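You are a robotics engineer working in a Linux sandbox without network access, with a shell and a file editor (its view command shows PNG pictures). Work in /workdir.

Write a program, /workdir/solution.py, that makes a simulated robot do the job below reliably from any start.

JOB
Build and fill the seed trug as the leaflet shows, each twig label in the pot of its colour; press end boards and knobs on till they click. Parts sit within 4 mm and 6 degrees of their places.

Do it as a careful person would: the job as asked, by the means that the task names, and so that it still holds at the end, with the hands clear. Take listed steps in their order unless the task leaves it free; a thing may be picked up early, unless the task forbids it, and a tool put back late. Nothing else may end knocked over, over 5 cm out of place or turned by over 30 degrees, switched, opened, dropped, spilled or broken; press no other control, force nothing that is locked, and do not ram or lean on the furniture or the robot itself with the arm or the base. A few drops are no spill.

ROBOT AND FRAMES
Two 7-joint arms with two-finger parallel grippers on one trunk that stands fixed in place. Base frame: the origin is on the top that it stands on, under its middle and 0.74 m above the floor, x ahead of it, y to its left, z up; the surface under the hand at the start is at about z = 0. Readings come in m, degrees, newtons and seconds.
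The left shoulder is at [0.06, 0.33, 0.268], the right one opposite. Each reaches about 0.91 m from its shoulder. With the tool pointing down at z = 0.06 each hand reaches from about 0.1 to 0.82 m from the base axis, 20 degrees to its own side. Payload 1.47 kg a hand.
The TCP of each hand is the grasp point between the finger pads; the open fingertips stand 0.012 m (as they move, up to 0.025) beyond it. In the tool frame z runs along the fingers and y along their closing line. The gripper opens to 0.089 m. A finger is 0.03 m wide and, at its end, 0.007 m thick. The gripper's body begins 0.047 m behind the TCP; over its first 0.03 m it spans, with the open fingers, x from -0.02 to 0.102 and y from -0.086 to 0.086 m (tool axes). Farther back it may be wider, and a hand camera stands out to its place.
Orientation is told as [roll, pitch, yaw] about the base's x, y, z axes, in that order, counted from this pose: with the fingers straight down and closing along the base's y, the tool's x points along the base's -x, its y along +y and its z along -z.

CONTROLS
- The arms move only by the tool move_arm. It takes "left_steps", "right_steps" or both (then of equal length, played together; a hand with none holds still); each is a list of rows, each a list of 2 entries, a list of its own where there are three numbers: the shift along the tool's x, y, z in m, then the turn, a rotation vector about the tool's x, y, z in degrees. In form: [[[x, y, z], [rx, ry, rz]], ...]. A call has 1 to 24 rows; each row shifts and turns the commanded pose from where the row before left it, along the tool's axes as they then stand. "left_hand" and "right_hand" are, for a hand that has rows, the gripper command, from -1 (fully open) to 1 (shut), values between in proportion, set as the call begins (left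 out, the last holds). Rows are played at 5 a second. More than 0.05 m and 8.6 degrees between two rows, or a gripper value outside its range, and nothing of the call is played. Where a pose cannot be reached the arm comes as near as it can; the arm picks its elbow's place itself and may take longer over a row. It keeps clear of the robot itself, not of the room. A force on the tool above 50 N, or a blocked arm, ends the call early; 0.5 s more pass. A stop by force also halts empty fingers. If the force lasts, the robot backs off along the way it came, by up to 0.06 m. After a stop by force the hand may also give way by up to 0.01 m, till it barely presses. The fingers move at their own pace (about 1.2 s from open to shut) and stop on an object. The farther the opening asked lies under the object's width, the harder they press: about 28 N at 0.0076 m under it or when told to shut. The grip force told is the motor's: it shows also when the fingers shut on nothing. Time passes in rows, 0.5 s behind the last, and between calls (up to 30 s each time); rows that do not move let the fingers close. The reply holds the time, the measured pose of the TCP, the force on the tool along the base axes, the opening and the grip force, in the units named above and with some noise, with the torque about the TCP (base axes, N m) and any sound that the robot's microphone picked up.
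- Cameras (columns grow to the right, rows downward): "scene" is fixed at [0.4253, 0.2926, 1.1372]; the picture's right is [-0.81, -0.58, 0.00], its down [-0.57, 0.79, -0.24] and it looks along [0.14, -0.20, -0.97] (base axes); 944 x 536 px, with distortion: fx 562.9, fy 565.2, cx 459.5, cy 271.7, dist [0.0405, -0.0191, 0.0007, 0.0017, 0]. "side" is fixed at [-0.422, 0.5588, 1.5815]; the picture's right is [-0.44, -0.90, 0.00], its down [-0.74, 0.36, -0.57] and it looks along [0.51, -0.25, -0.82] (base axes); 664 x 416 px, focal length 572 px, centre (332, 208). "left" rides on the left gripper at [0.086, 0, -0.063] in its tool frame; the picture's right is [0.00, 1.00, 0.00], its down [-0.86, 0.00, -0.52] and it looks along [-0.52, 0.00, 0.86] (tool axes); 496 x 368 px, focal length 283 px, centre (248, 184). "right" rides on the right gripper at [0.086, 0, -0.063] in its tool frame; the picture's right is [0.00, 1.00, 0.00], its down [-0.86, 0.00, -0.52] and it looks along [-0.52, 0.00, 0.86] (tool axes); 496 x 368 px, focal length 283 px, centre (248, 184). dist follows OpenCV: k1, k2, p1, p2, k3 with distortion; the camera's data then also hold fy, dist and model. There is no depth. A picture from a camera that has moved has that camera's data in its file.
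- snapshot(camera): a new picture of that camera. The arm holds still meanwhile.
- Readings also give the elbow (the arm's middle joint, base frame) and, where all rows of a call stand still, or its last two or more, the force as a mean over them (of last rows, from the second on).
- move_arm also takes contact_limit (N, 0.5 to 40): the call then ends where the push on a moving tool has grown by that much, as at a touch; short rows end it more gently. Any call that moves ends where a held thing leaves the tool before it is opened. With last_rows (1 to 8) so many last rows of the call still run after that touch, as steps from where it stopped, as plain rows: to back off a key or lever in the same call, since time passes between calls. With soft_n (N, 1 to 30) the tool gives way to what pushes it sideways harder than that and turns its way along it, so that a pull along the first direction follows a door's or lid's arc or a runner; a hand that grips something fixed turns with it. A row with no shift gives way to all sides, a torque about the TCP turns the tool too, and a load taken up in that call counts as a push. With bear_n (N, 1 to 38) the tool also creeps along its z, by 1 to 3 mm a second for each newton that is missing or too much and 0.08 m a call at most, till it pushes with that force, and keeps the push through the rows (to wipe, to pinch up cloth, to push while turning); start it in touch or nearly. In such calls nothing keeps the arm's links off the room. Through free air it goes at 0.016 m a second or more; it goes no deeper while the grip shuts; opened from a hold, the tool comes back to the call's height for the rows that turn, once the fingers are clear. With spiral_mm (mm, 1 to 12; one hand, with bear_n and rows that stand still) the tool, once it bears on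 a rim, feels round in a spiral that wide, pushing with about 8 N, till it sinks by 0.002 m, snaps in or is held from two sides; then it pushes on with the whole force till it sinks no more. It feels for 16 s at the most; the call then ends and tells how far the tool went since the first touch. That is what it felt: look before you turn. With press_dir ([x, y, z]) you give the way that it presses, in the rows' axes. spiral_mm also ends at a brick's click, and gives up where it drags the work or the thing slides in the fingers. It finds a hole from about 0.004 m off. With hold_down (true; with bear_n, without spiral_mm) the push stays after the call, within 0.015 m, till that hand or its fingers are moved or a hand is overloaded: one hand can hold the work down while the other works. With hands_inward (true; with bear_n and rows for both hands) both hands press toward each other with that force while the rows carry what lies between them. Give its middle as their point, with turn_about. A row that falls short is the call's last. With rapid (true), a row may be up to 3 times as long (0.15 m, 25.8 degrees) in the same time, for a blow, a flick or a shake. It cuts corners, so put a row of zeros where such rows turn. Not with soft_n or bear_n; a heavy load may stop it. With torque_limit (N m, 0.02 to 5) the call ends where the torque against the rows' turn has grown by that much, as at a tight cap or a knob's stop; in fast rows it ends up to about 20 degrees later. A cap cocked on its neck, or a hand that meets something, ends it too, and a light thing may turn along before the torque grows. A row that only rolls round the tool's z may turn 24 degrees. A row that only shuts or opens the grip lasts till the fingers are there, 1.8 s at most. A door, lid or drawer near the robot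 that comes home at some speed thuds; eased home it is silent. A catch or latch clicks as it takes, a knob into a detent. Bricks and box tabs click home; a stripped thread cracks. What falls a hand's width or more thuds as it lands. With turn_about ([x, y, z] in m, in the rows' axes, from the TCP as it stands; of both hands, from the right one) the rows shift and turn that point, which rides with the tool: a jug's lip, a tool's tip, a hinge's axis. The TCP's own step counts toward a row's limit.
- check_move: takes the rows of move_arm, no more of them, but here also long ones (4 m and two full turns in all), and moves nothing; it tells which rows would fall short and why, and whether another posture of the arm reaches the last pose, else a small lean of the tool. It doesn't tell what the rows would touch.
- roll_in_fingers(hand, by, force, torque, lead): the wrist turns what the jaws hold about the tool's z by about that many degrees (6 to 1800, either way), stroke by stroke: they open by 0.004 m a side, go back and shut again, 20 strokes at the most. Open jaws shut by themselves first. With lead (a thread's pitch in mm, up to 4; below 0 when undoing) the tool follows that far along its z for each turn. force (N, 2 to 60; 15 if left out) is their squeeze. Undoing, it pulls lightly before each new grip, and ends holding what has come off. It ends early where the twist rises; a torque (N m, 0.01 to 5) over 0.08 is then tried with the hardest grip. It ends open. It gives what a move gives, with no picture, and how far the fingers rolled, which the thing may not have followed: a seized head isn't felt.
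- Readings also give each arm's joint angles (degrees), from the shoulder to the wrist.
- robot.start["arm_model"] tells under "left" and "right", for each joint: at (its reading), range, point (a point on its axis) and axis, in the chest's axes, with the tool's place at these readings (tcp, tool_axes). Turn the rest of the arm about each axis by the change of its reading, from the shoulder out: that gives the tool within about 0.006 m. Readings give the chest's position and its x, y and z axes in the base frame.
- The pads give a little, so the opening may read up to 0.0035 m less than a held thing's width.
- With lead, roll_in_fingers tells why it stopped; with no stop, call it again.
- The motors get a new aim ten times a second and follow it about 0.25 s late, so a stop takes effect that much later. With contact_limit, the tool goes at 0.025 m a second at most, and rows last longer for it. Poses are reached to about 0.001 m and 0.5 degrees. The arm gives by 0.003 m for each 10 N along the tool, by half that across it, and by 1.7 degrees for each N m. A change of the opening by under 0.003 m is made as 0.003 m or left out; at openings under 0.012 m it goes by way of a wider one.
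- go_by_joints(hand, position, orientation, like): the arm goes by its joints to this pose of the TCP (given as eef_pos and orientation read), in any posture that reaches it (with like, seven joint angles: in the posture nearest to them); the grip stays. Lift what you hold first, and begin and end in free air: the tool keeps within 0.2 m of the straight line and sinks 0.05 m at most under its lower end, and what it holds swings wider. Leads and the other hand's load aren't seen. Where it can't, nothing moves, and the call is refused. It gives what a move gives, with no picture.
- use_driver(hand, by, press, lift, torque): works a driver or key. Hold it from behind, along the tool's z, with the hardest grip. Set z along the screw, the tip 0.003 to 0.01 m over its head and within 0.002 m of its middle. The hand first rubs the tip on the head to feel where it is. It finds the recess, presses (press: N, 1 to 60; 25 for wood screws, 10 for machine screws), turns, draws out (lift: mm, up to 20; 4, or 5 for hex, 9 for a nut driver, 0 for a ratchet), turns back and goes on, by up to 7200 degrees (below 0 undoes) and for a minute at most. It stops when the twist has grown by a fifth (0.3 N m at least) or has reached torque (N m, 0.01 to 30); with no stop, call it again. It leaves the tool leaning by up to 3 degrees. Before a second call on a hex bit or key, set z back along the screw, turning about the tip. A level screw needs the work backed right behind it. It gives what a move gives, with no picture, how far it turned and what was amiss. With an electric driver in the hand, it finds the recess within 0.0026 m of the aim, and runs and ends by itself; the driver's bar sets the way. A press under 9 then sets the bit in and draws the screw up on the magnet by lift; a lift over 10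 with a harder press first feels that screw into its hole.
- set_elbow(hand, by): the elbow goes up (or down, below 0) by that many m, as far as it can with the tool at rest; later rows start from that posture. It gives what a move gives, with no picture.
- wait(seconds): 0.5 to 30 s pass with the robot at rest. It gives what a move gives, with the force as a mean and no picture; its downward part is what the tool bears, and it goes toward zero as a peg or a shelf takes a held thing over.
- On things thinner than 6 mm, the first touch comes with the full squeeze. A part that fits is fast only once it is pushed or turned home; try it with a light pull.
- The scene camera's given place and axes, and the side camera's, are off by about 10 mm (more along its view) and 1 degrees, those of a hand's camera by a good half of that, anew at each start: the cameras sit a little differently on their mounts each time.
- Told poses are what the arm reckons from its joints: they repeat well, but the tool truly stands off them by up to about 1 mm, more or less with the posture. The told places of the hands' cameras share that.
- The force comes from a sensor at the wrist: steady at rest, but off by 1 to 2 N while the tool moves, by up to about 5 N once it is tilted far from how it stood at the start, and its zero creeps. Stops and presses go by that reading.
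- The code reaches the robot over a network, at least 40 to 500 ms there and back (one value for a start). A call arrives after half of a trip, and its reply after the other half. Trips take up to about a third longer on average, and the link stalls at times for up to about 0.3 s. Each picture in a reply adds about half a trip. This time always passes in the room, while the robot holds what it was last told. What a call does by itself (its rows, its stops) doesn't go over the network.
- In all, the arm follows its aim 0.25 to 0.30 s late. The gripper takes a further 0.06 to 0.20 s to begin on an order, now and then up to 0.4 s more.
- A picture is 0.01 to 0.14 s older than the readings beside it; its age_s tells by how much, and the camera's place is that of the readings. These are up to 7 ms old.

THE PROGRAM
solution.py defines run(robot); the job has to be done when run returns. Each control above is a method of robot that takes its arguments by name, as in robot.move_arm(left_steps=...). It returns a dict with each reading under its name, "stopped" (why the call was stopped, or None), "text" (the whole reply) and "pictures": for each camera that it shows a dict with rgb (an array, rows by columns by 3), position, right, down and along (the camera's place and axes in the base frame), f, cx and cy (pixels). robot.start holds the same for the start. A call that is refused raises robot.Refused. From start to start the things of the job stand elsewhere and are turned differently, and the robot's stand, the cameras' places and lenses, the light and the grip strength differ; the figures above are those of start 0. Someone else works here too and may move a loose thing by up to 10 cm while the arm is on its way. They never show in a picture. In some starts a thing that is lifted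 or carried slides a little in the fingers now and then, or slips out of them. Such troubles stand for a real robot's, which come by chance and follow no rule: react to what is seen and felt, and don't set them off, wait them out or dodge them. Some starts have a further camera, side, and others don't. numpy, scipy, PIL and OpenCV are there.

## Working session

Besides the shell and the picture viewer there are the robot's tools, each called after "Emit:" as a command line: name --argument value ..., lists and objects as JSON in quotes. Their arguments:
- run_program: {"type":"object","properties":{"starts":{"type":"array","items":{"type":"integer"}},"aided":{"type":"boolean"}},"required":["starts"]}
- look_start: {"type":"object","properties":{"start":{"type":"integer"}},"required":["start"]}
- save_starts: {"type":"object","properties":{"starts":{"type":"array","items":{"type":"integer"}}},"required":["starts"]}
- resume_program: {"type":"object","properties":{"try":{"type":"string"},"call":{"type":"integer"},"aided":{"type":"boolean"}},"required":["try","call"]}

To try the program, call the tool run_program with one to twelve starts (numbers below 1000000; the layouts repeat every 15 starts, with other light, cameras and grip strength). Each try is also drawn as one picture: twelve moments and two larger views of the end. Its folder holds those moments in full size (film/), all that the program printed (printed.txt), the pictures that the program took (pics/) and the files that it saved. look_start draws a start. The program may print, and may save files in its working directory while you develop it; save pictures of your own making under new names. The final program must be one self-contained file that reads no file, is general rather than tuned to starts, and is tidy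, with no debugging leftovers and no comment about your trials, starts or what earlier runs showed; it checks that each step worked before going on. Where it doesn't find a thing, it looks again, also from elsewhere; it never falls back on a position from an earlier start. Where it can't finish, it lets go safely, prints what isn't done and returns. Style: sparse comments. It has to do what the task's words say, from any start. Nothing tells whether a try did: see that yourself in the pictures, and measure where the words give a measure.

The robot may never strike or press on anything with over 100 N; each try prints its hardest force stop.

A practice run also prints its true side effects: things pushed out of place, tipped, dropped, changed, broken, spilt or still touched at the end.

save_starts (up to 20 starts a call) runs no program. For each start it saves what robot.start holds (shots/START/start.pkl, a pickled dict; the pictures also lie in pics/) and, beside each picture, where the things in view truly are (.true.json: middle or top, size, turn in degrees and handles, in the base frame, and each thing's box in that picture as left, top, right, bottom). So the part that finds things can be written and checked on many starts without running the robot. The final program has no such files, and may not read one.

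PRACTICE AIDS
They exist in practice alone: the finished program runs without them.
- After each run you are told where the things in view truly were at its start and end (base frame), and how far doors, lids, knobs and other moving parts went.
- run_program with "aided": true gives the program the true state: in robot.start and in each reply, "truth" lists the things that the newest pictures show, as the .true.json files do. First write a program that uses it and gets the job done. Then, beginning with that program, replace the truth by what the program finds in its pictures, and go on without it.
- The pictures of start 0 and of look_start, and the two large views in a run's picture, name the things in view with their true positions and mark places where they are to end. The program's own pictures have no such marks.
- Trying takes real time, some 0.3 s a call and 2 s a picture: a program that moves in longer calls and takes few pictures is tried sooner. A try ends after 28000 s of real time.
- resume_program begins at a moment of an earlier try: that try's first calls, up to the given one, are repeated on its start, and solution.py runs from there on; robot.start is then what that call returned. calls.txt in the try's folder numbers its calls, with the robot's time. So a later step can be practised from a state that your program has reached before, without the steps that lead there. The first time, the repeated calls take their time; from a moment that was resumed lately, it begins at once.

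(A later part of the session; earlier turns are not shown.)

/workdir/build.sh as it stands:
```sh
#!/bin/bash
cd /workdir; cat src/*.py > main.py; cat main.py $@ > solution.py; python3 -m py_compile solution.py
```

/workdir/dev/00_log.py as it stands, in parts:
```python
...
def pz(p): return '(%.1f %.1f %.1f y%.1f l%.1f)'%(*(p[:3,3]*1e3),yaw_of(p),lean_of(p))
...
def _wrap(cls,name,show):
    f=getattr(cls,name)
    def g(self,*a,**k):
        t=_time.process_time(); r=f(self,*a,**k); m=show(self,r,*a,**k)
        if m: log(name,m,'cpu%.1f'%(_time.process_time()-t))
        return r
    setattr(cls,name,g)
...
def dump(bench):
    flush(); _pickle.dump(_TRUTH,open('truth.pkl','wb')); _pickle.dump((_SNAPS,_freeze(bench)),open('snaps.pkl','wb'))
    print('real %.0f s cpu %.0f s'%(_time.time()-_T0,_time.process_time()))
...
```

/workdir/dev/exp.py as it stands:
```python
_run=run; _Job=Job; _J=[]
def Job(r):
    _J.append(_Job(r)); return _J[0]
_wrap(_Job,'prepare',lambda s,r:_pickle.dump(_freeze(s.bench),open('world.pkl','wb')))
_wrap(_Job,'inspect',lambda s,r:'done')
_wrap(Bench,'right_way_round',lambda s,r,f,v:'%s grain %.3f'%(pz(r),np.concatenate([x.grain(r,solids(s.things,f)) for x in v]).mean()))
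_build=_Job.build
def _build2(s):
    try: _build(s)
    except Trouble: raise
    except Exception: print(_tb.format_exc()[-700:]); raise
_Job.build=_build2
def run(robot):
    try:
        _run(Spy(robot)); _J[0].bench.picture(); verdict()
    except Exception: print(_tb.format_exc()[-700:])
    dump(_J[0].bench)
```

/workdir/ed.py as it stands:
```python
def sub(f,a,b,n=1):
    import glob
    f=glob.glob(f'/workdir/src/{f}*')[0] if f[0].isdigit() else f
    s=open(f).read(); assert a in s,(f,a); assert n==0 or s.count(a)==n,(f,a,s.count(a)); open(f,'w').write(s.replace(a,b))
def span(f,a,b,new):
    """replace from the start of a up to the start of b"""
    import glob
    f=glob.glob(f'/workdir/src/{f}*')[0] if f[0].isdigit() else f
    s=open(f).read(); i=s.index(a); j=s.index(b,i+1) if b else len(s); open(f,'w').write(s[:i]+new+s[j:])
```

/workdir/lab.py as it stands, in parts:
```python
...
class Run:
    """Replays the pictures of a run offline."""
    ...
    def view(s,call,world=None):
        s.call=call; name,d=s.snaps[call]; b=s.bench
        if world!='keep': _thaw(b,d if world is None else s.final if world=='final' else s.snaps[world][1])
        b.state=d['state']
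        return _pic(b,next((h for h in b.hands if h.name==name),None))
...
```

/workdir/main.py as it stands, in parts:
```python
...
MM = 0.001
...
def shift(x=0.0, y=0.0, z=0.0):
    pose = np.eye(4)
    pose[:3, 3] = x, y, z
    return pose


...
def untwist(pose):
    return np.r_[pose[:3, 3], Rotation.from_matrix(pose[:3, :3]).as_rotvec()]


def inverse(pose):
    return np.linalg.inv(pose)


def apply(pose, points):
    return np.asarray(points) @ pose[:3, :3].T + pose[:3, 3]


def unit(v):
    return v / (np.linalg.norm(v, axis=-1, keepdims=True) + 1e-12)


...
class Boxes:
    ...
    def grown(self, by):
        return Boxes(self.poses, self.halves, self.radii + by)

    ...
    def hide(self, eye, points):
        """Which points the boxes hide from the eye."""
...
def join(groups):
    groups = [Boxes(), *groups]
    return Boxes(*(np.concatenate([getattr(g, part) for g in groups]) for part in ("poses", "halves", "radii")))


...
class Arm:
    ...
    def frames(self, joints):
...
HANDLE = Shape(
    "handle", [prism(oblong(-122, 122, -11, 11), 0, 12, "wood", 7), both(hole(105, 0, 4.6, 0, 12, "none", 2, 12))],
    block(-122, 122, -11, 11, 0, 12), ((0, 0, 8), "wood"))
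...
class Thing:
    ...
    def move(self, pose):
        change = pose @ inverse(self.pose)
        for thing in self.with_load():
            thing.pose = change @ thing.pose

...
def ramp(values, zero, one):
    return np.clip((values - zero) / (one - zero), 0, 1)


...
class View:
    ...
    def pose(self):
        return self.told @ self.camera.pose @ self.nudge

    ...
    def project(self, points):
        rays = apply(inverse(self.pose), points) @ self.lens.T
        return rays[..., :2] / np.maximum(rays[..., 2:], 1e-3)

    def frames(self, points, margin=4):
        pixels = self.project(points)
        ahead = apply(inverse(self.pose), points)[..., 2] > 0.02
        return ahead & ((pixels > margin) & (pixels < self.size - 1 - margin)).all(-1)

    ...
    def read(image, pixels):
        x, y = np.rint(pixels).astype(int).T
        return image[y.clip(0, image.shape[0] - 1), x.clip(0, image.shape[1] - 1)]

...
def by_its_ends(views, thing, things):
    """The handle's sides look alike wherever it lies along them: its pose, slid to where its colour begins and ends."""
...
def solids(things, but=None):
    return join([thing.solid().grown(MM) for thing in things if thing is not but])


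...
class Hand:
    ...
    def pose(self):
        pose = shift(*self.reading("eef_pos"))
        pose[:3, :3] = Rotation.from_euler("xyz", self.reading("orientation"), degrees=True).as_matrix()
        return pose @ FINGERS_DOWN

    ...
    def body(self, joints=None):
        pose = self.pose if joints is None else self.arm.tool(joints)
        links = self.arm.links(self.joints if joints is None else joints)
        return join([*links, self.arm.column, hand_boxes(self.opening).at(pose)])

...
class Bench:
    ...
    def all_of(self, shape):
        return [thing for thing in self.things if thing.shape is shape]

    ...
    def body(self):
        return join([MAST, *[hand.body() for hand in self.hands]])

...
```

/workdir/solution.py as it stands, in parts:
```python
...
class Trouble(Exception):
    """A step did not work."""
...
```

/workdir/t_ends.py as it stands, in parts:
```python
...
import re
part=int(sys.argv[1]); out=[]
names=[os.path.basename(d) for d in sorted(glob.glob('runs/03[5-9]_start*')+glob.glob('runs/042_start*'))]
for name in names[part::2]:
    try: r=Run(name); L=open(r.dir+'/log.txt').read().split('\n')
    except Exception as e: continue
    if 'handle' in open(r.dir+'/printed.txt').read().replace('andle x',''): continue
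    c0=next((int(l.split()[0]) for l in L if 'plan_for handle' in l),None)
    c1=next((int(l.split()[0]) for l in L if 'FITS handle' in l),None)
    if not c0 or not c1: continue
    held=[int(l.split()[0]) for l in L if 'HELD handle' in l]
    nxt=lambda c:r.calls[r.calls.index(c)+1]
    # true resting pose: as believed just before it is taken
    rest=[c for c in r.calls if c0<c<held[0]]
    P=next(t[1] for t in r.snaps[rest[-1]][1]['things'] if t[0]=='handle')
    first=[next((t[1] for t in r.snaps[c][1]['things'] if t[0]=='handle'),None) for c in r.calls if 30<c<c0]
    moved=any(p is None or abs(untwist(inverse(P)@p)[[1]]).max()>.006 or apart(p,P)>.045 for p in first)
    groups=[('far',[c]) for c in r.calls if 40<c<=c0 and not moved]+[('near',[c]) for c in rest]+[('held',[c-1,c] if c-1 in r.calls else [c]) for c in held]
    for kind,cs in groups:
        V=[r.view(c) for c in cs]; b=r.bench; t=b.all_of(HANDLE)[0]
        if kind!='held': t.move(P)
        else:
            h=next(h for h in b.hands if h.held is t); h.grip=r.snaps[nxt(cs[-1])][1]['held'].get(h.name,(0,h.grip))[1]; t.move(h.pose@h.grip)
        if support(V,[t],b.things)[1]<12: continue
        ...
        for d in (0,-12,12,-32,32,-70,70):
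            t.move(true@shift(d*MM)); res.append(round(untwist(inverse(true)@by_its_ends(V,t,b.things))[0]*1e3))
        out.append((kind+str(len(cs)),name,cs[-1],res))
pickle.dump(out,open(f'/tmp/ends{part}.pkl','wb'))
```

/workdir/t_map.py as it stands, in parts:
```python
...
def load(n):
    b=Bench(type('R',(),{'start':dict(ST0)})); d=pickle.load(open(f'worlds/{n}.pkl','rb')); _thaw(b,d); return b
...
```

View /workdir/v/a.png

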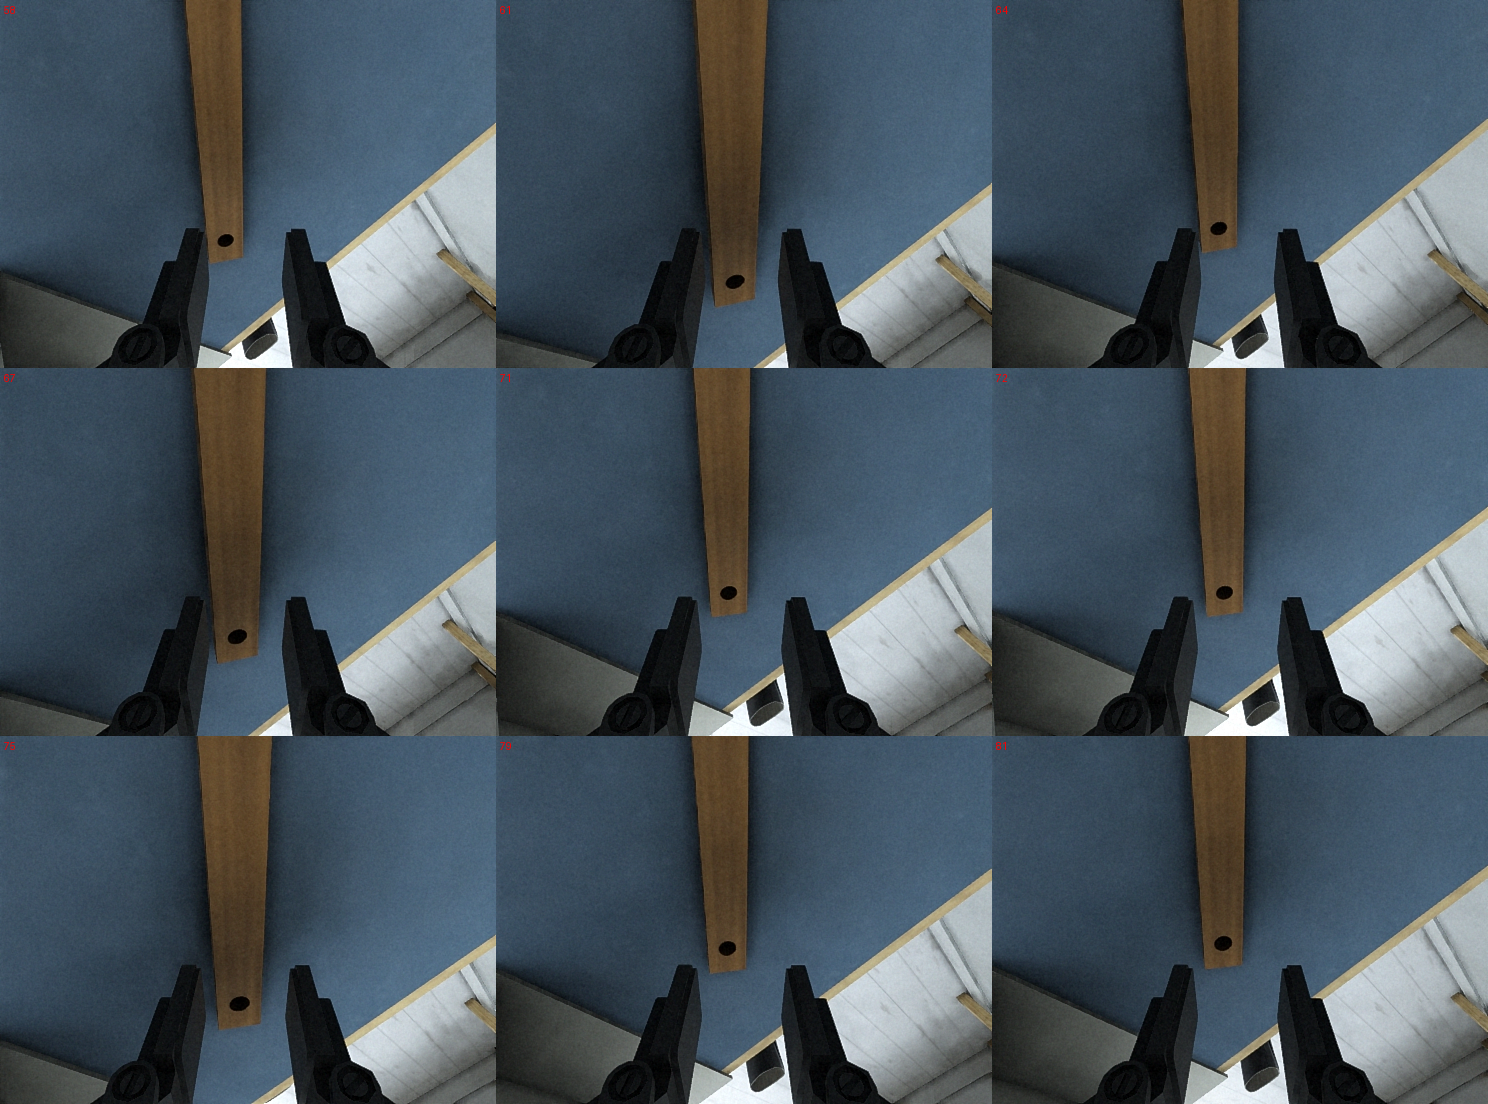

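```bash
cd /workdir && cp solution.py final_v1.py && cat > dev/early.py <<'E'
_fe=_Job.fetch_early
def _fe2(s):
    _fe(s); raise Trouble('stop here')
_Job.fetch_early=_fe2
_wrap(_Job,'confirm',lambda s,r,h,t:f'{t} {pz(t.pose)}')
E
grep -n "^def _wrap" -A14 dev/00_log.py; ./build.sh dev/00_log.py dev/exp.py dev/early.py
```

```text
85:def _wrap(cls,name,show):
86-    f=getattr(cls,name)
87-    def g(self,*a,**k):
88-        t=_time.process_time(); r=f(self,*a,**k); m=show(self,r,*a,**k)
89-        if m: log(name,m,'cpu%.1f'%(_time.process_time()-t))
90-        return r
91-    setattr(cls,name,g)
92-_wrap(Bench,'find_again',lambda s,r,t,*a,**k:f'{t} {r} {pz(t.pose)}')
93-_wrap(Bench,'take_stock',lambda s,r,*v:s.missing() and 'missing '+str([m.name for m in s.missing()]))
94-_wrap(Bench,'calibrate',lambda s,r,v:f'{bool(r)} '+' '.join(dz(np.eye(4),c.pose) for c in [h.camera for h in s.hands]+[s.scene])+' nudges '+' '.join(dz(np.eye(4),x.nudge) for x in r or []))
95-_wrap(Hand,'route',lambda s,r,g,t:t and r is None and 'NONE')
96-_wrap(Hand,'explore',lambda s,r,*a:f'{r and len(r)}')
97-def dump(bench):
98-    flush(); _pickle.dump(_TRUTH,open('truth.pkl','wb')); _pickle.dump((_SNAPS,_freeze(bench)),open('snaps.pkl','wb'))
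99-    print('real %.0f s cpu %.0f s'%(_time.time()-_T0,_time.process_time()))
```

Emit:
run_program --starts '[1212,30012]' --aided true

```text
start 1212: the program ran to its end; ended at 177 s after 70 calls; force stops 0; side effects: none; picture: runs/054_start1212/film.png
truly, at the start (base frame, m): trug floor middle [0.478, 0.02, 0.016], turned -178.0 degrees; side slat middle [0.208, -0.049, 0.029], turned 172.0 degrees; side slat middle [0.201, -0.101, 0.029], turned 172.0 degrees; pot plate middle [0.79, -0.004, 0.012], turned 164.0 degrees; red thumb pot middle [0.822, 0.212, 0.023], turned 95.0 degrees; red twig label middle [0.226, 0.027, 0.049], turned 174.0 degrees; yellow thumb pot middle [0.385, 0.18, 0.023], turned -106.0 degrees; yellow twig label middle [0.106, 0.039, 0.049], turned 174.0 degrees; blue thumb pot middle [0.197, 0.218, 0.023], turned -119.0 degrees; blue twig label middle [0.305, 0.019, 0.049], turned 174.0 degrees; purple thumb pot middle [0.088, 0.117, 0.023], turned 16.0 degrees; purple twig label middle [0.146, 0.035, 0.049], turned 174.0 degrees; white thumb pot middle [0.622, 0.237, 0.023], turned -128.0 degrees; white twig label middle [0.186, 0.031, 0.049], turned 174.0 degrees; green thumb pot middle [0.488, 0.244, 0.023], turned 174.0 degrees; green twig label middle [0.266, 0.023, 0.049], turned 174.0 degrees
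truly, at the end (base frame, m): trug floor middle [0.478, 0.02, 0.016], turned -178.0 degrees; side slat middle [0.208, -0.049, 0.029], turned 172.0 degrees; side slat middle [0.201, -0.101, 0.029], turned 172.0 degrees; pot plate middle [0.79, -0.004, 0.012], turned 164.0 degrees; red thumb pot middle [0.822, 0.212, 0.023], turned 95.0 degrees; red twig label middle [0.226, 0.027, 0.049], turned 174.0 degrees; yellow thumb pot middle [0.385, 0.18, 0.023], turned -106.0 degrees; yellow twig label middle [0.106, 0.039, 0.049], turned 174.0 degrees; blue thumb pot middle [0.197, 0.218, 0.023], turned -119.0 degrees; blue twig label middle [0.305, 0.019, 0.049], turned 174.0 degrees; purple thumb pot middle [0.088, 0.117, 0.023], turned 16.0 degrees; purple twig label middle [0.146, 0.035, 0.049], turned 174.0 degrees; white thumb pot middle [0.622, 0.237, 0.023], turned -128.0 degrees; white twig label middle [0.186, 0.031, 0.049], turned 174.0 degrees; green thumb pot middle [0.488, 0.244, 0.023], turned 174.0 degrees; green twig label middle [0.266, 0.023, 0.049], turned 174.0 degrees
Stopped: stop here.
Not done: end board, end board, slat, slat, pot plate, red pot, yellow pot, blue pot, purple pot, white pot, green pot, red label, yellow label, blue label, purple label, white label, green label, handle, knob, knob.
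real 125 s cpu 45 s

start 30012: the program ran to its end; ended at 199 s after 82 calls; force stops 0; side effects: none; picture: runs/054_start30012/film.png
truly, at the start (base frame, m): trug floor middle [0.478, 0.02, 0.016], turned -178.0 degrees; side slat middle [0.208, -0.049, 0.029], turned 172.0 degrees; side slat middle [0.201, -0.101, 0.029], turned 172.0 degrees; pot plate middle [0.79, -0.004, 0.012], turned 164.0 degrees; red thumb pot middle [0.822, 0.212, 0.023], turned 95.0 degrees; red twig label middle [0.226, 0.027, 0.049], turned 174.0 degrees; yellow thumb pot middle [0.385, 0.18, 0.023], turned -106.0 degrees; yellow twig label middle [0.106, 0.039, 0.049], turned 174.0 degrees; blue thumb pot middle [0.197, 0.218, 0.023], turned -119.0 degrees; blue twig label middle [0.305, 0.019, 0.049], turned 174.0 degrees; purple thumb pot middle [0.088, 0.117, 0.023], turned 16.0 degrees; purple twig label middle [0.146, 0.035, 0.049], turned 174.0 degrees; white thumb pot middle [0.622, 0.237, 0.023], turned -128.0 degrees; white twig label middle [0.186, 0.031, 0.049], turned 174.0 degrees; green thumb pot middle [0.488, 0.244, 0.023], turned 174.0 degrees; green twig label middle [0.266, 0.023, 0.049], turned 174.0 degrees
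truly, at the end (base frame, m): trug floor middle [0.478, 0.02, 0.016], turned -178.0 degrees; side slat middle [0.208, -0.049, 0.029], turned 172.0 degrees; side slat middle [0.201, -0.101, 0.029], turned 172.0 degrees; pot plate middle [0.79, -0.004, 0.012], turned 164.0 degrees; red thumb pot middle [0.822, 0.212, 0.023], turned 95.0 degrees; red twig label middle [0.226, 0.027, 0.049], turned 174.0 degrees; yellow thumb pot middle [0.385, 0.18, 0.023], turned -106.0 degrees; yellow twig label middle [0.106, 0.039, 0.049], turned 174.0 degrees; blue thumb pot middle [0.197, 0.218, 0.023], turned -119.0 degrees; blue twig label middle [0.305, 0.019, 0.049], turned 174.0 degrees; purple thumb pot middle [0.088, 0.117, 0.023], turned 16.0 degrees; purple twig label middle [0.146, 0.035, 0.049], turned 174.0 degrees; white thumb pot middle [0.622, 0.237, 0.023], turned -128.0 degrees; white twig label middle [0.186, 0.031, 0.049], turned 174.0 degrees; green thumb pot middle [0.488, 0.244, 0.023], turned 174.0 degrees; green twig label middle [0.266, 0.023, 0.049], turned 174.0 degrees
handle: the handle is not where it was
handle: the handle is not where it was
handle: the handle is not where it was
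Stopped: stop here.
Not done: end board, end board, slat, slat, pot plate, red pot, yellow pot, blue pot, purple pot, white pot, green pot, red label, yellow label, blue label, purple label, white label, green label, handle, knob, knob.
real 149 s cpu 59 s
```

```bash
cd /workdir && cp final_v1.py solution.py && grep -n "handle" runs/054_start30012/log.txt | cut -c1-200 | head -30; echo; grep "handle" runs/054_start1212/log.txt | cut -c1-200 | head; sed -n '/^def fit(/,/^def [a-z]/p' src/40_sight.py | head -90; grep -n "^NUDGED\|^RESTING\|^SETTLED\|^GRIPPED\|^POSTURE\|^MOUNTING" src/*.py
```

```text
45: 39 plan_for handle right tilt 0 cost 13.2 (862.5 -227.1 0.0 y47.6 l0.0)  cpu2.4
51: 44 confirm handle (862.1 -227.2 -0.1 y47.5 l0.0) cpu0.1
55: 47 plan_for handle right tilt 0 cost 11.1 (852.7 -237.2 -0.2 y47.6 l0.0)  cpu2.3
59: 50 plan_for handle right tilt 0 cost 10.2 (803.8 -291.0 -0.3 y47.7 l0.0)  cpu2.4
63: 53 find_again handle True (861.9 -227.6 -0.4 y47.6 l0.0) cpu0.2
64: 53 plan_for handle right tilt 0 cost 11.2 (861.9 -227.6 -0.4 y47.6 l0.0)  cpu7.2
68: 56 confirm handle (862.1 -227.0 -0.5 y47.7 l0.0) cpu0.1
71: 58 confirm handle (861.7 -227.5 -0.6 y47.7 l0.0) cpu0.1
77: 63 HELD handle slide [-0.8 0.0 3.5 | -0.0 0.2 -0.1] sup [[0.96, 26.0]]
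83: 68 HELD handle slide [0.3 0.2 3.0 | -0.0 -0.2 -0.1] sup [[0.69, 71.0], [0.92, 25.0]]
87: 71 HELD handle slide [0.3 0.2 1.3 | 0.0 -0.1 -0.0] sup [[0.52, 56.0], [0.96, 24.0]]
95: 77 FITS handle True [0.1 -0.8 -0.5 | -0.4 -0.0 0.2]

 36 plan_for handle right tilt 0 cost 13.4 (862.8 -227.7 -0.1 y47.5 l0.0)  cpu2.4
 41 confirm handle (862.0 -228.4 -0.2 y47.6 l0.0) cpu0.1
 43 confirm handle (861.7 -228.8 -0.3 y47.6 l0.0) cpu0.1
 48 HELD handle slide [-1.5 -0.1 5.5 | 0.0 -0.0 -0.1] sup [[0.97, 31.0]]
 56 HELD handle slide [-0.7 0.1 5.7 | 0.0 -0.1 -0.1] sup [[0.59, 75.0], [0.94, 31.0]]
 59 HELD handle slide [-0.7 0.1 5.7 | 0.0 -0.5 -0.1] sup [[0.5, 68.0], [0.97, 31.0]]
 65 FITS handle True [-0.2 -0.2 -0.3 | -0.3 0.1 -0.1]
def fit(views, slack, things, reaches=(4, 3, 2, 1.5), cameras=(), axes=None):
    """Moves each thing in `slack`, within its slack, till the edges of it and its load lie on those in the views.

    The listed cameras are set right on their mounts as well. The slack counts along the base's axes, or in the
    frames in `axes`.
    """
    unknowns = [*slack, *cameras, *views]
    place = {unknown: slice(6 * k, 6 * k + 6) for k, unknown in enumerate(unknowns)}
    stiffness = np.concatenate([*slack.values(), *[MOUNTING] * len(cameras), *[POSTURE] * len(views)]) ** -2.0
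    moved = np.concatenate([np.zeros(6 * len(slack)), *[untwist(camera.pose) for camera in cameras],
                            *[untwist(view.nudge) for view in views]])

    def frame_of(thing):
        return (axes or {}).get(thing, shift(*apply(thing.pose, thing.shape.heart)))

    owners = {part: thing for thing in sorted(slack, key=lambda t: -len(t.with_load())) for part in thing.with_load()}
    for reach in reaches:
        matches = []
        for part, owner in owners.items():
            others = solids(things, part)
            for view in views:
                edges, outline = view.visible_edges(part, others)
                use = outline | (reach < 5)
                if use.sum() > 2:
                    found = view.match(edges[use], outline[use], reach)
                    matches.append((view, part, owner, apply(inverse(part.pose), edges["point"][use]), *found))
        for _ in range(4):
            normal, pull = np.diag(stiffness), -stiffness * moved
            for view, part, owner, local, pixels, normals, weights in matches:
                points = apply(part.pose, local)
                here, seen = view.project(points), apply(inverse(view.pose), points)
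                misses = ((pixels - here) * normals).sum(1)
                pulls = np.c_[normals * view.lens[0, 0], -((here - view.lens[:2, 2]) * normals).sum(1)] / seen[:, 2:]
                pulls = pulls @ view.pose[:3, :3].T
                rows = {owner: leverage(frame_of(owner), points, pulls), view: -leverage(view.pose, points, pulls)}
                if view.camera in cameras:
                    rows[view.camera] = rows[view]
                weights = weights / (1 + (misses / (0.3 * reach)) ** 2) ** 2 / 0.7 ** 2
                index = np.r_[tuple(place[unknown] for unknown in rows)]
                jacobian = np.hstack(list(rows.values()))
                normal[np.ix_(index, index)] += jacobian.T * weights @ jacobian
                pull[index] += jacobian.T @ (weights * misses)
            step = np.linalg.solve(normal, pull)
            moved += step
            poses = {part: frame_of(owner) @ twist(step[place[owner]]) @ inverse(frame_of(owner)) @ part.pose
                     for part, owner in owners.items()}
            for part, pose in poses.items():
                part.pose = pose
            for camera in cameras:
                camera.pose = camera.pose @ twist(step[place[camera]])
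            for view in views:
                view.nudge = view.nudge @ twist(step[place[view]])


def support(views, parts, things):
src/40_sight.py:8:RESTING = np.array([0.02, 0.02, 0.0002, 0.001, 0.001, 0.2])
src/40_sight.py:9:NUDGED = np.array([0.003, 0.003, 0.0002, 0.001, 0.001, 0.03])
src/40_sight.py:10:MOUNTING = np.array([0.008, 0.008, 0.012, 0.017, 0.017, 0.017])
src/40_sight.py:11:POSTURE = np.array([0.0006, 0.0006, 0.0006, 0.0015, 0.0015, 0.0015])
src/40_sight.py:12:SETTLED = np.array([0.003, 0.003, 0.003, 0.06, 0.06, 0.06])
src/40_sight.py:14:GRIPPED = np.array([0.004, 0.0005, 0.004, 0.004, 0.06, 0.004])
```

```bash
cd /workdir && cat > t_e3.py <<'E'
from lab import *
r=Run('054_start30012')
print([c for c in r.calls if 40<c<60])
P=next(t[1] for t in r.snaps[58][1]['things'] if t[0]=='handle')
for c in [c for c in r.calls if 42<c<59]:
    V=[r.view(c)]; b=r.bench; t=b.all_of(HANDLE)[0]; bel=t.pose
    d=lambda p: round(untwist(inverse(P)@p)[0]*1e3,1)
    out=[d(bel),d(by_its_ends(V,t,b.things))]
    res=[]
    for s in (0,-5,5,-12,12,-32,32,-70,70):
        t.move(P@shift(s*MM)); res.append(d(by_its_ends(V,t,b.things)))
    print(c,out,res)
    if c in (46,49):
        t.move(P); view=V[0]; xs=np.arange(-250,251)
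        for (y,z) in ((0,12),(11,6),(-11,6)):
            points = apply(t.pose, np.c_[xs, 0 * xs + y, 0 * xs + z] * MM)
            facing = ramp(unit(view.eye - points) @ t.pose[:3, :3] @ unit(np.array([0, y, z - 6])), 0.2, 0.5)
            hiding = solids(b.things, t).grown(2 * MM) + view.body.grown(12 * MM)
            w = facing * (view.frames(points) & ~hiding.hide(view.eye, points))
            px=view.project(points)
            own=(w>0)&(abs(xs)<122)&(view.read(view.surfaces[t.shape.heart_surface], px) > 128)
            if own.sum()>30:
                col=view.read(view.logs,px); rr,g,bb=(col-np.median(col[own],0)).T
                lk=(2 * ramp(np.hypot(rr - g, bb - g), 0.3, 0.15) - 1.3) * ramp(rr, -1.1, -0.7)
                print(' ',y,z,' '.join(f'{x}:{a:.1f}/{l:.1f}' for x,a,l in zip(xs[::10],w[::10],lk[::10]) if a>0))
E
python3 t_e3.py
```

```text
[44, 46, 50, 53, 56, 58]
44 [np.float64(0.3), np.float64(0.3)] [np.float64(0.0), np.float64(-5.0), np.float64(5.0), np.float64(-12.0), np.float64(12.0), np.float64(-32.0), np.float64(32.0), np.float64(-70.0), np.float64(37.0)]
46 [np.float64(-0.1), np.float64(-18.1)] [np.float64(-16.0), np.float64(-16.0), np.float64(-16.0), np.float64(-12.0), np.float64(-16.0), np.float64(-16.0), np.float64(-16.0), np.float64(-16.0), np.float64(-16.0)]
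  0 12 -180:0.9/-1.3 -170:0.9/-1.3 -160:1.0/-1.3 -150:1.0/-1.3 -140:1.0/-1.3 -40:1.0/0.7 -30:1.0/0.7 -20:1.0/0.7 -10:1.0/0.7 0:1.0/0.7 10:1.0/0.7
50 [np.float64(-13.8), np.float64(-91.8)] [np.float64(-89.0), np.float64(-89.0), np.float64(-89.0), np.float64(-89.0), np.float64(-89.0), np.float64(-89.0), np.float64(24.0), np.float64(-89.0), np.float64(24.0)]
53 [np.float64(-86.5), np.float64(-86.5)] [np.float64(-0.0), np.float64(-5.0), np.float64(5.0), np.float64(-12.0), np.float64(12.0), np.float64(-32.0), np.float64(26.0), np.float64(-70.0), np.float64(26.0)]
56 [np.float64(-0.6), np.float64(-0.6)] [np.float64(0.0), np.float64(-5.0), np.float64(5.0), np.float64(-12.0), np.float64(12.0), np.float64(-32.0), np.float64(17.0), np.float64(-70.0), np.float64(17.0)]
58 [np.float64(0.0), np.float64(0.0)] [np.float64(-0.0), np.float64(0.0), np.float64(-0.0), np.float64(0.0), np.float64(-0.0), np.float64(0.0), np.float64(-0.0), np.float64(0.0), np.float64(-0.0)]
```

```bash
cd /workdir && cat t_ends2.py; sed -i "s#^names=.*#names=[os.path.basename(d) for d in sorted(glob.glob('runs/03[5-9]_start*')+glob.glob('runs/04[2-9]_start*')+glob.glob('runs/05[014]_start*'))]#; s#^    if 'handle' in open.*#    if re.search('handle (slipped|does not|cannot|is no longer|was not)|missed the handle|get to the handle',open(r.dir+'/printed.txt').read()): continue#; s#names\[part::2\]#names[part::4]#" t_ends.py; nproc; head -20 lab.py | cut -c1-160; ./build.sh; time (for i in 0 1 2 3; do OMP_NUM_THREADS=1 python3 t_ends.py $i 2>&1 | tail -2 & done; wait); for i in 0 1 2 3; do cp /tmp/ends$i.pkl /tmp/ends_old$i.pkl; done
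```

```text
import pickle,numpy as np
O=pickle.load(open('/tmp/ends0.pkl','rb'))+pickle.load(open('/tmp/ends1.pkl','rb'))
for k in sorted({o[0] for o in O}):
    S=[o for o in O if o[0]==k]; A=np.array([o[3] for o in S])
    print(k,len(S),'right',(abs(A)<=4).mean(0).round(2),'false',(abs(A[:,0])>4).sum(),[(o[1],o[2],o[3][0]) for o in S if abs(o[3][0])>4][:8])
2
import sys,time,json,glob,pickle,os
exec(open('/workdir/main.py').read()); exec(open('/workdir/dev/00_log.py').read())
from PIL import Image
from tools import load_cam,sheet
ST0=pickle.load(open('/workdir/shots/0/start.pkl','rb'))
def body_of(st,q=None):
    out=[MAST]
    for h in HANDS:
        arm=Arm(st['arm_model'][h],st['chest position'])
        j=st[h+'_joint angles'] if q is None else q[h]
        out+=arm.links(j)+[arm.column,hand_boxes(FULL_OPENING).at(arm.tool(j))]
    return join(out)
def draw(view,things,S=1.0,crop=None,gamma=0.75,body=False):
    im=cv2.resize((255*(view.rgb/255)**gamma).astype(np.uint8),None,fx=S,fy=S,interpolation=cv2.INTER_CUBIC)
    if body:
        m=cv2.resize(view.free_of(view.body),im.shape[1::-1],interpolation=cv2.INTER_NEAREST)
        im[cv2.morphologyEx(m,cv2.MORPH_GRADIENT,np.ones((2,2)))>0]=(255,255,0)
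    for t in things:
        e,o=view.visible_edges(t,solids(things,t))
        for u,k in zip((view.project(e['point'])+.5)*S-.5,o):
                                            ~~~~~~~~~~~~~~~~^^^
IndexError: list index out of range
                                            ~~~~~~~~~~~~~~~~^^^
IndexError: list index out of range
real	6m58.184s
user	11m53.553s
sys	0m5.764s
cp: cannot stat '/tmp/ends2.pkl': No such file or directory
cp: cannot stat '/tmp/ends3.pkl': No such file or directory
```

```bash
cd /workdir && python3 - <<'E'
s=open('t_ends.py').read()
s=s.replace("names[part::4]","names[part::2]")
s=s.replace("part=int(sys.argv[1]); out=[]","""part=int(sys.argv[1]); out=[]
def profiles(views,thing,things):
    xs=np.arange(-250,251); P=[]
    for view, (y, z) in itertools.product(views, ((0, 12), (0, 0), (11, 6), (-11, 6))):
        points = apply(thing.pose, np.c_[xs, 0 * xs + y, 0 * xs + z] * MM)
        facing = ramp(unit(view.eye - points) @ thing.pose[:3, :3] @ unit(np.array([0, y, z - 6])), 0.2, 0.5)
        if not facing.any(): continue
        hiding = solids(things, thing).grown(2 * MM) + view.body.grown(12 * MM)
        weights = facing * (view.frames(points) & ~hiding.hide(view.eye, points))
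        weights *= ramp(np.linalg.norm(points - view.eye, axis=1), 0.6, 0.25)
        pixels = view.project(points)
        own = (weights > 0) & (abs(xs) < 122) & (view.read(view.surfaces[thing.shape.heart_surface], pixels) > 128)
        if own.sum() > 30:
            colours = view.read(view.logs, pixels)
            r, g, b = (colours - np.median(colours[own], 0)).T
            P.append((y,np.float32(weights),np.float32((2 * ramp(np.hypot(r - g, b - g), 0.3, 0.15) - 1.3) * ramp(r, -1.1, -0.7))))
    return P
""")
s=s.replace("res.append(round(untwist(inverse(true)@by_its_ends(V,t,b.things))[0]*1e3))","res.append((d,profiles(V,t,b.things)))")
s=s.replace("    P=next(t[1] for t in r.snaps[rest[-1]]","    if not rest: continue\n    P=next(t[1] for t in r.snaps[rest[-1]]")
s=s.replace("    nxt=lambda c:r.calls[r.calls.index(c)+1]","    if not held: continue\n    nxt=lambda c:r.calls[min(r.calls.index(c)+1,len(r.calls)-1)]")
s=s.replace("V=[r.view(c) for c in cs]; b=r.bench; t=b.all_of(HANDLE)[0]","V=[r.view(c) for c in cs]; b=r.bench\n        if not b.all_of(HANDLE): continue\n        t=b.all_of(HANDLE)[0]")
s=s.replace("h=next(h for h in b.hands if h.held is t);","h=next((h for h in b.hands if h.held is t),None)\n            if not h: continue\n           ")
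s=s.replace("pickle.dump(out,open(f'/tmp/ends{part}.pkl','wb'))","    pickle.dump(out,open(f'/tmp/prof{part}.pkl','wb'))")
s=s.replace("glob.glob('runs/03[5-9]_start*')+glob.glob('runs/04[2-9]_start*')+glob.glob('runs/05[014]_start*'))]","glob.glob('runs/04[2-9]_start*')+glob.glob('runs/05[014]_start*'))][::-1]")
open('t_ends3.py','w').write(s)
E
time (for i in 0 1; do OMP_NUM_THREADS=1 timeout 520 python3 t_ends3.py $i 2>&1 | tail -4 & done; wait); ls -la /tmp/prof*
```

```text
-rw-r--r-- 1 agent agent 43154205 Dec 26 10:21 /tmp/prof0.pkl
-rw-r--r-- 1 agent agent 33141734 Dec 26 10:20 /tmp/prof1.pkl
real	4m18.805s
user	7m34.700s
sys	0m6.132s
```

```bash
cd /workdir && cat > t_ends4.py <<'E'
import pickle,numpy as np,sys
O=pickle.load(open('/tmp/prof0.pkl','rb'))+pickle.load(open('/tmp/prof1.pkl','rb'))
xs,slides=np.arange(-250,251),np.arange(-110,111); out=abs(xs-slides[:,None])
def E(y,hole,band): return np.select([(abs(out-105)<4)&(y==0),out<122,out<135],[hole,1,band]).astype(np.float32)
def mk(hole,band,reward,dead=lambda b:min(abs(b)/3,8),prior=.02):
    ex={y:E(y,hole,band) for y in (0,11,-11)}
    pos={y:e.clip(0) for y,e in ex.items()}; neg={y:e.clip(None,0) for y,e in ex.items()}
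    def f(P):
        s=np.zeros(len(slides))
        for y,w,l in P: s+=pos[y]@(w*l)+neg[y]@(w*np.maximum(l,reward*l))
        b=slides[(s-prior*abs(slides)).argmax()]
        return b if s[slides==b].max()-s[abs(slides)<3].max()>dead(b) else 0
    return f
V={'now':mk(-.5,-.5,1),'clip':mk(-.5,-.5,0),'clip1':mk(-1,-1,0),'clip2':mk(-2,-2,0),'clip1 d4':mk(-1,-1,0,lambda b:min(abs(b)/4,8)),'clip1 d6':mk(-1,-1,0,lambda b:min(abs(b)/3,6))}
for name,f in V.items():
    print(name)
    for k in sorted({o[0] for o in O}):
        S=[o for o in O if o[0]==k]; A=np.array([[d+f(P) for d,P in o[3]] for o in S]); D=np.array([d for d,_ in S[0][3]])
        print('  ',k,len(S),'right',(abs(A)<=4).mean(0).round(2),'worse',(abs(A)>abs(D)+4).sum(0),'false',[(o[1][:3]+o[1][9:],o[2],int(a[0])) for o,a in zip(S,A) if abs(a[0])>4][:5])
E
python3 t_ends4.py
```

```text
now
   far1 2035 right [0.97 0.2  0.2  0.15 0.21 0.14 0.24] worse [55 39 27 18 30  0  3] false [('051173', 220, 5), ('051173', 229, 6), ('051171', 319, -9), ('051171', 322, -10), ('051171', 328, -10)]
   held1 71 right [0.97 0.1  0.25 0.03 0.25 0.03 0.  ] worse [2 0 0 0 0 0 0] false [('042106', 538, 10), ('042107', 618, 5)]
   held2 204 right [0.99 0.99 0.98 0.99 0.98 0.99 0.97] worse [2 0 0 0 0 0 0] false [('049145', 571, -5), ('043117', 57, 12)]
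   near1 152 right [0.96 0.55 0.67 0.54 0.64 0.56 0.64] worse [6 4 3 2 0 1 0] false [('05430012', 46, -16), ('05430012', 50, -89), ('042106', 530, 9), ('042106', 532, 8), ('042106', 534, 9)]
clip
   far1 2035 right [1.   0.19 0.22 0.16 0.23 0.16 0.24] worse [ 1 19 18 14 12  0  0] false [('045120', 80, -7)]
   held1 71 right [0.97 0.06 0.25 0.   0.25 0.   0.  ] worse [2 0 0 0 0 0 0] false [('042106', 538, 10), ('042107', 618, 5)]
   held2 204 right [0.99 0.98 0.98 0.98 0.98 0.98 0.97] worse [2 0 0 0 0 0 0] false [('049145', 571, -6), ('043117', 57, 14)]
   near1 152 right [0.98 0.55 0.67 0.54 0.64 0.56 0.64] worse [3 4 2 0 0 0 0] false [('042106', 530, 9), ('042106', 532, 9), ('042106', 534, 9)]
clip1
   far1 2035 right [1.   0.22 0.22 0.17 0.22 0.15 0.24] worse [ 4 41 24 18 17  0  0] false [('046136', 55, 8), ('045128', 79, 5), ('045120', 80, -7), ('045120', 83, -6)]
   held1 71 right [0.97 0.06 0.25 0.   0.25 0.   0.  ] worse [2 0 0 0 0 0 0] false [('042106', 538, 10), ('042107', 618, 5)]
   held2 204 right [0.99 0.98 0.98 0.97 0.98 0.98 0.97] worse [2 0 0 0 0 0 1] false [('049145', 571, -5), ('043117', 57, 14)]
   near1 152 right [0.98 0.55 0.67 0.55 0.64 0.56 0.63] worse [3 4 2 0 0 0 0] false [('042106', 530, 9), ('042106', 532, 9), ('042106', 534, 9)]
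clip2
   far1 2035 right [0.98 0.23 0.23 0.18 0.22 0.15 0.23] worse [40 63 33 23 16  0  0] false [('051173', 220, 5), ('051171', 319, -9), ('051171', 322, -10), ('051171', 328, -10), ('051167', 65, 13)]
   held1 71 right [0.97 0.06 0.25 0.   0.25 0.   0.  ] worse [2 0 0 0 0 0 0] false [('042106', 538, 10), ('042107', 618, 5)]
   held2 204 right [0.99 0.98 0.97 0.97 0.98 0.98 0.97] worse [2 1 1 0 0 0 1] false [('049145', 571, -5), ('043117', 57, 12)]
   near1 152 right [0.98 0.56 0.64 0.55 0.62 0.56 0.61] worse [3 4 4 0 0 0 0] false [('042106', 530, 9), ('042106', 532, 9), ('042106', 534, 9)]
clip1 d4
   far1 2035 right [0.99 0.24 0.25 0.17 0.23 0.15 0.24] worse [17 42 29 23 20  0  1] false [('051173', 220, 5), ('051171', 319, -9), ('051171', 322, -10), ('051171', 328, -10), ('050155', 96, 13)]
   held1 71 right [0.97 0.1  0.25 0.   0.25 0.   0.  ] worse [2 0 0 0 0 0 0] false [('042106', 538, 10), ('042107', 618, 5)]
   held2 204 right [0.99 0.98 0.98 0.97 0.98 0.98 0.97] worse [2 0 0 0 0 0 1] false [('049145', 571, -5), ('043117', 57, 14)]
   near1 152 right [0.98 0.56 0.67 0.55 0.64 0.56 0.63] worse [3 4 2 0 0 0 0] false [('042106', 530, 9), ('042106', 532, 9), ('042106', 534, 9)]
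clip1 d6
   far1 2035 right [1.   0.22 0.22 0.19 0.23 0.16 0.26] worse [10 43 24 19 17  0  0] false [('049143', 251, 44), ('049143', 254, 44), ('049143', 259, 44), ('046136', 55, 8), ('045128', 79, 5)]
   held1 71 right [0.97 0.06 0.25 0.   0.25 0.   0.  ] worse [2 0 0 0 0 0 0] false [('042106', 538, 10), ('042107', 618, 5)]
   held2 204 right [0.99 0.98 0.98 0.98 0.98 0.98 0.97] worse [2 0 0 0 0 0 1] false [('049145', 571, -5), ('043117', 57, 14)]
   near1 152 right [0.98 0.55 0.67 0.55 0.65 0.56 0.63] worse [3 4 2 0 0 0 0] false [('042106', 530, 9), ('042106', 532, 9), ('042106', 534, 9)]
```

```bash
cd /workdir && python3 - <<'E'
from ed import sub
sub('40','''            expected = np.select([(abs(out - 105) < 4) & (y == 0), out < 122, out < 135], [-0.5, 1, -0.5])
            scores += expected @ (weights * likeness)
''','''            wood = (out < 122) & ~((abs(out - 105) < 4) & (y == 0))
            scores += wood @ (weights * likeness) - ((out < 135) & ~wood) @ (weights * likeness.clip(0)) / 2
''')
E
./build.sh; python3 t_e3.py | grep -v "^ " | sed 's/np.float64//g' | cut -c1-140; awk 'length>120' solution.py | wc -l; cmp main.py solution.py; md5sum solution.py; diff final_v1.py solution.py
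```

```text
[44, 46, 50, 53, 56, 58]
44 [(0.3), (0.3)] [(0.0), (-5.0), (5.0), (-12.0), (12.0), (-32.0), (32.0), (-70.0), (37.0)]
46 [(-0.1), (-0.1)] [(-0.0), (-5.0), (5.0), (-12.0), (12.0), (-16.0), (32.0), (-16.0), (55.0)]
50 [(-13.8), (-13.8)] [(0.0), (-5.0), (5.0), (-12.0), (12.0), (-32.0), (24.0), (-70.0), (24.0)]
53 [(-86.5), (-86.5)] [(-0.0), (-5.0), (5.0), (-12.0), (12.0), (-32.0), (26.0), (-70.0), (26.0)]
56 [(-0.6), (-0.6)] [(0.0), (-5.0), (5.0), (-12.0), (12.0), (-32.0), (17.0), (-70.0), (17.0)]
58 [(0.0), (0.0)] [(-0.0), (0.0), (-0.0), (0.0), (-0.0), (0.0), (-0.0), (0.0), (-0.0)]
0
3817812da9b33feca22f0317957a369d  solution.py
858,859c858,859
<             expected = np.select([(abs(out - 105) < 4) & (y == 0), out < 122, out < 135], [-0.5, 1, -0.5])
<             scores += expected @ (weights * likeness)
---
>             wood = (out < 122) & ~((abs(out - 105) < 4) & (y == 0))
>             scores += wood @ (weights * likeness) - ((out < 135) & ~wood) @ (weights * likeness.clip(0)) / 2
```

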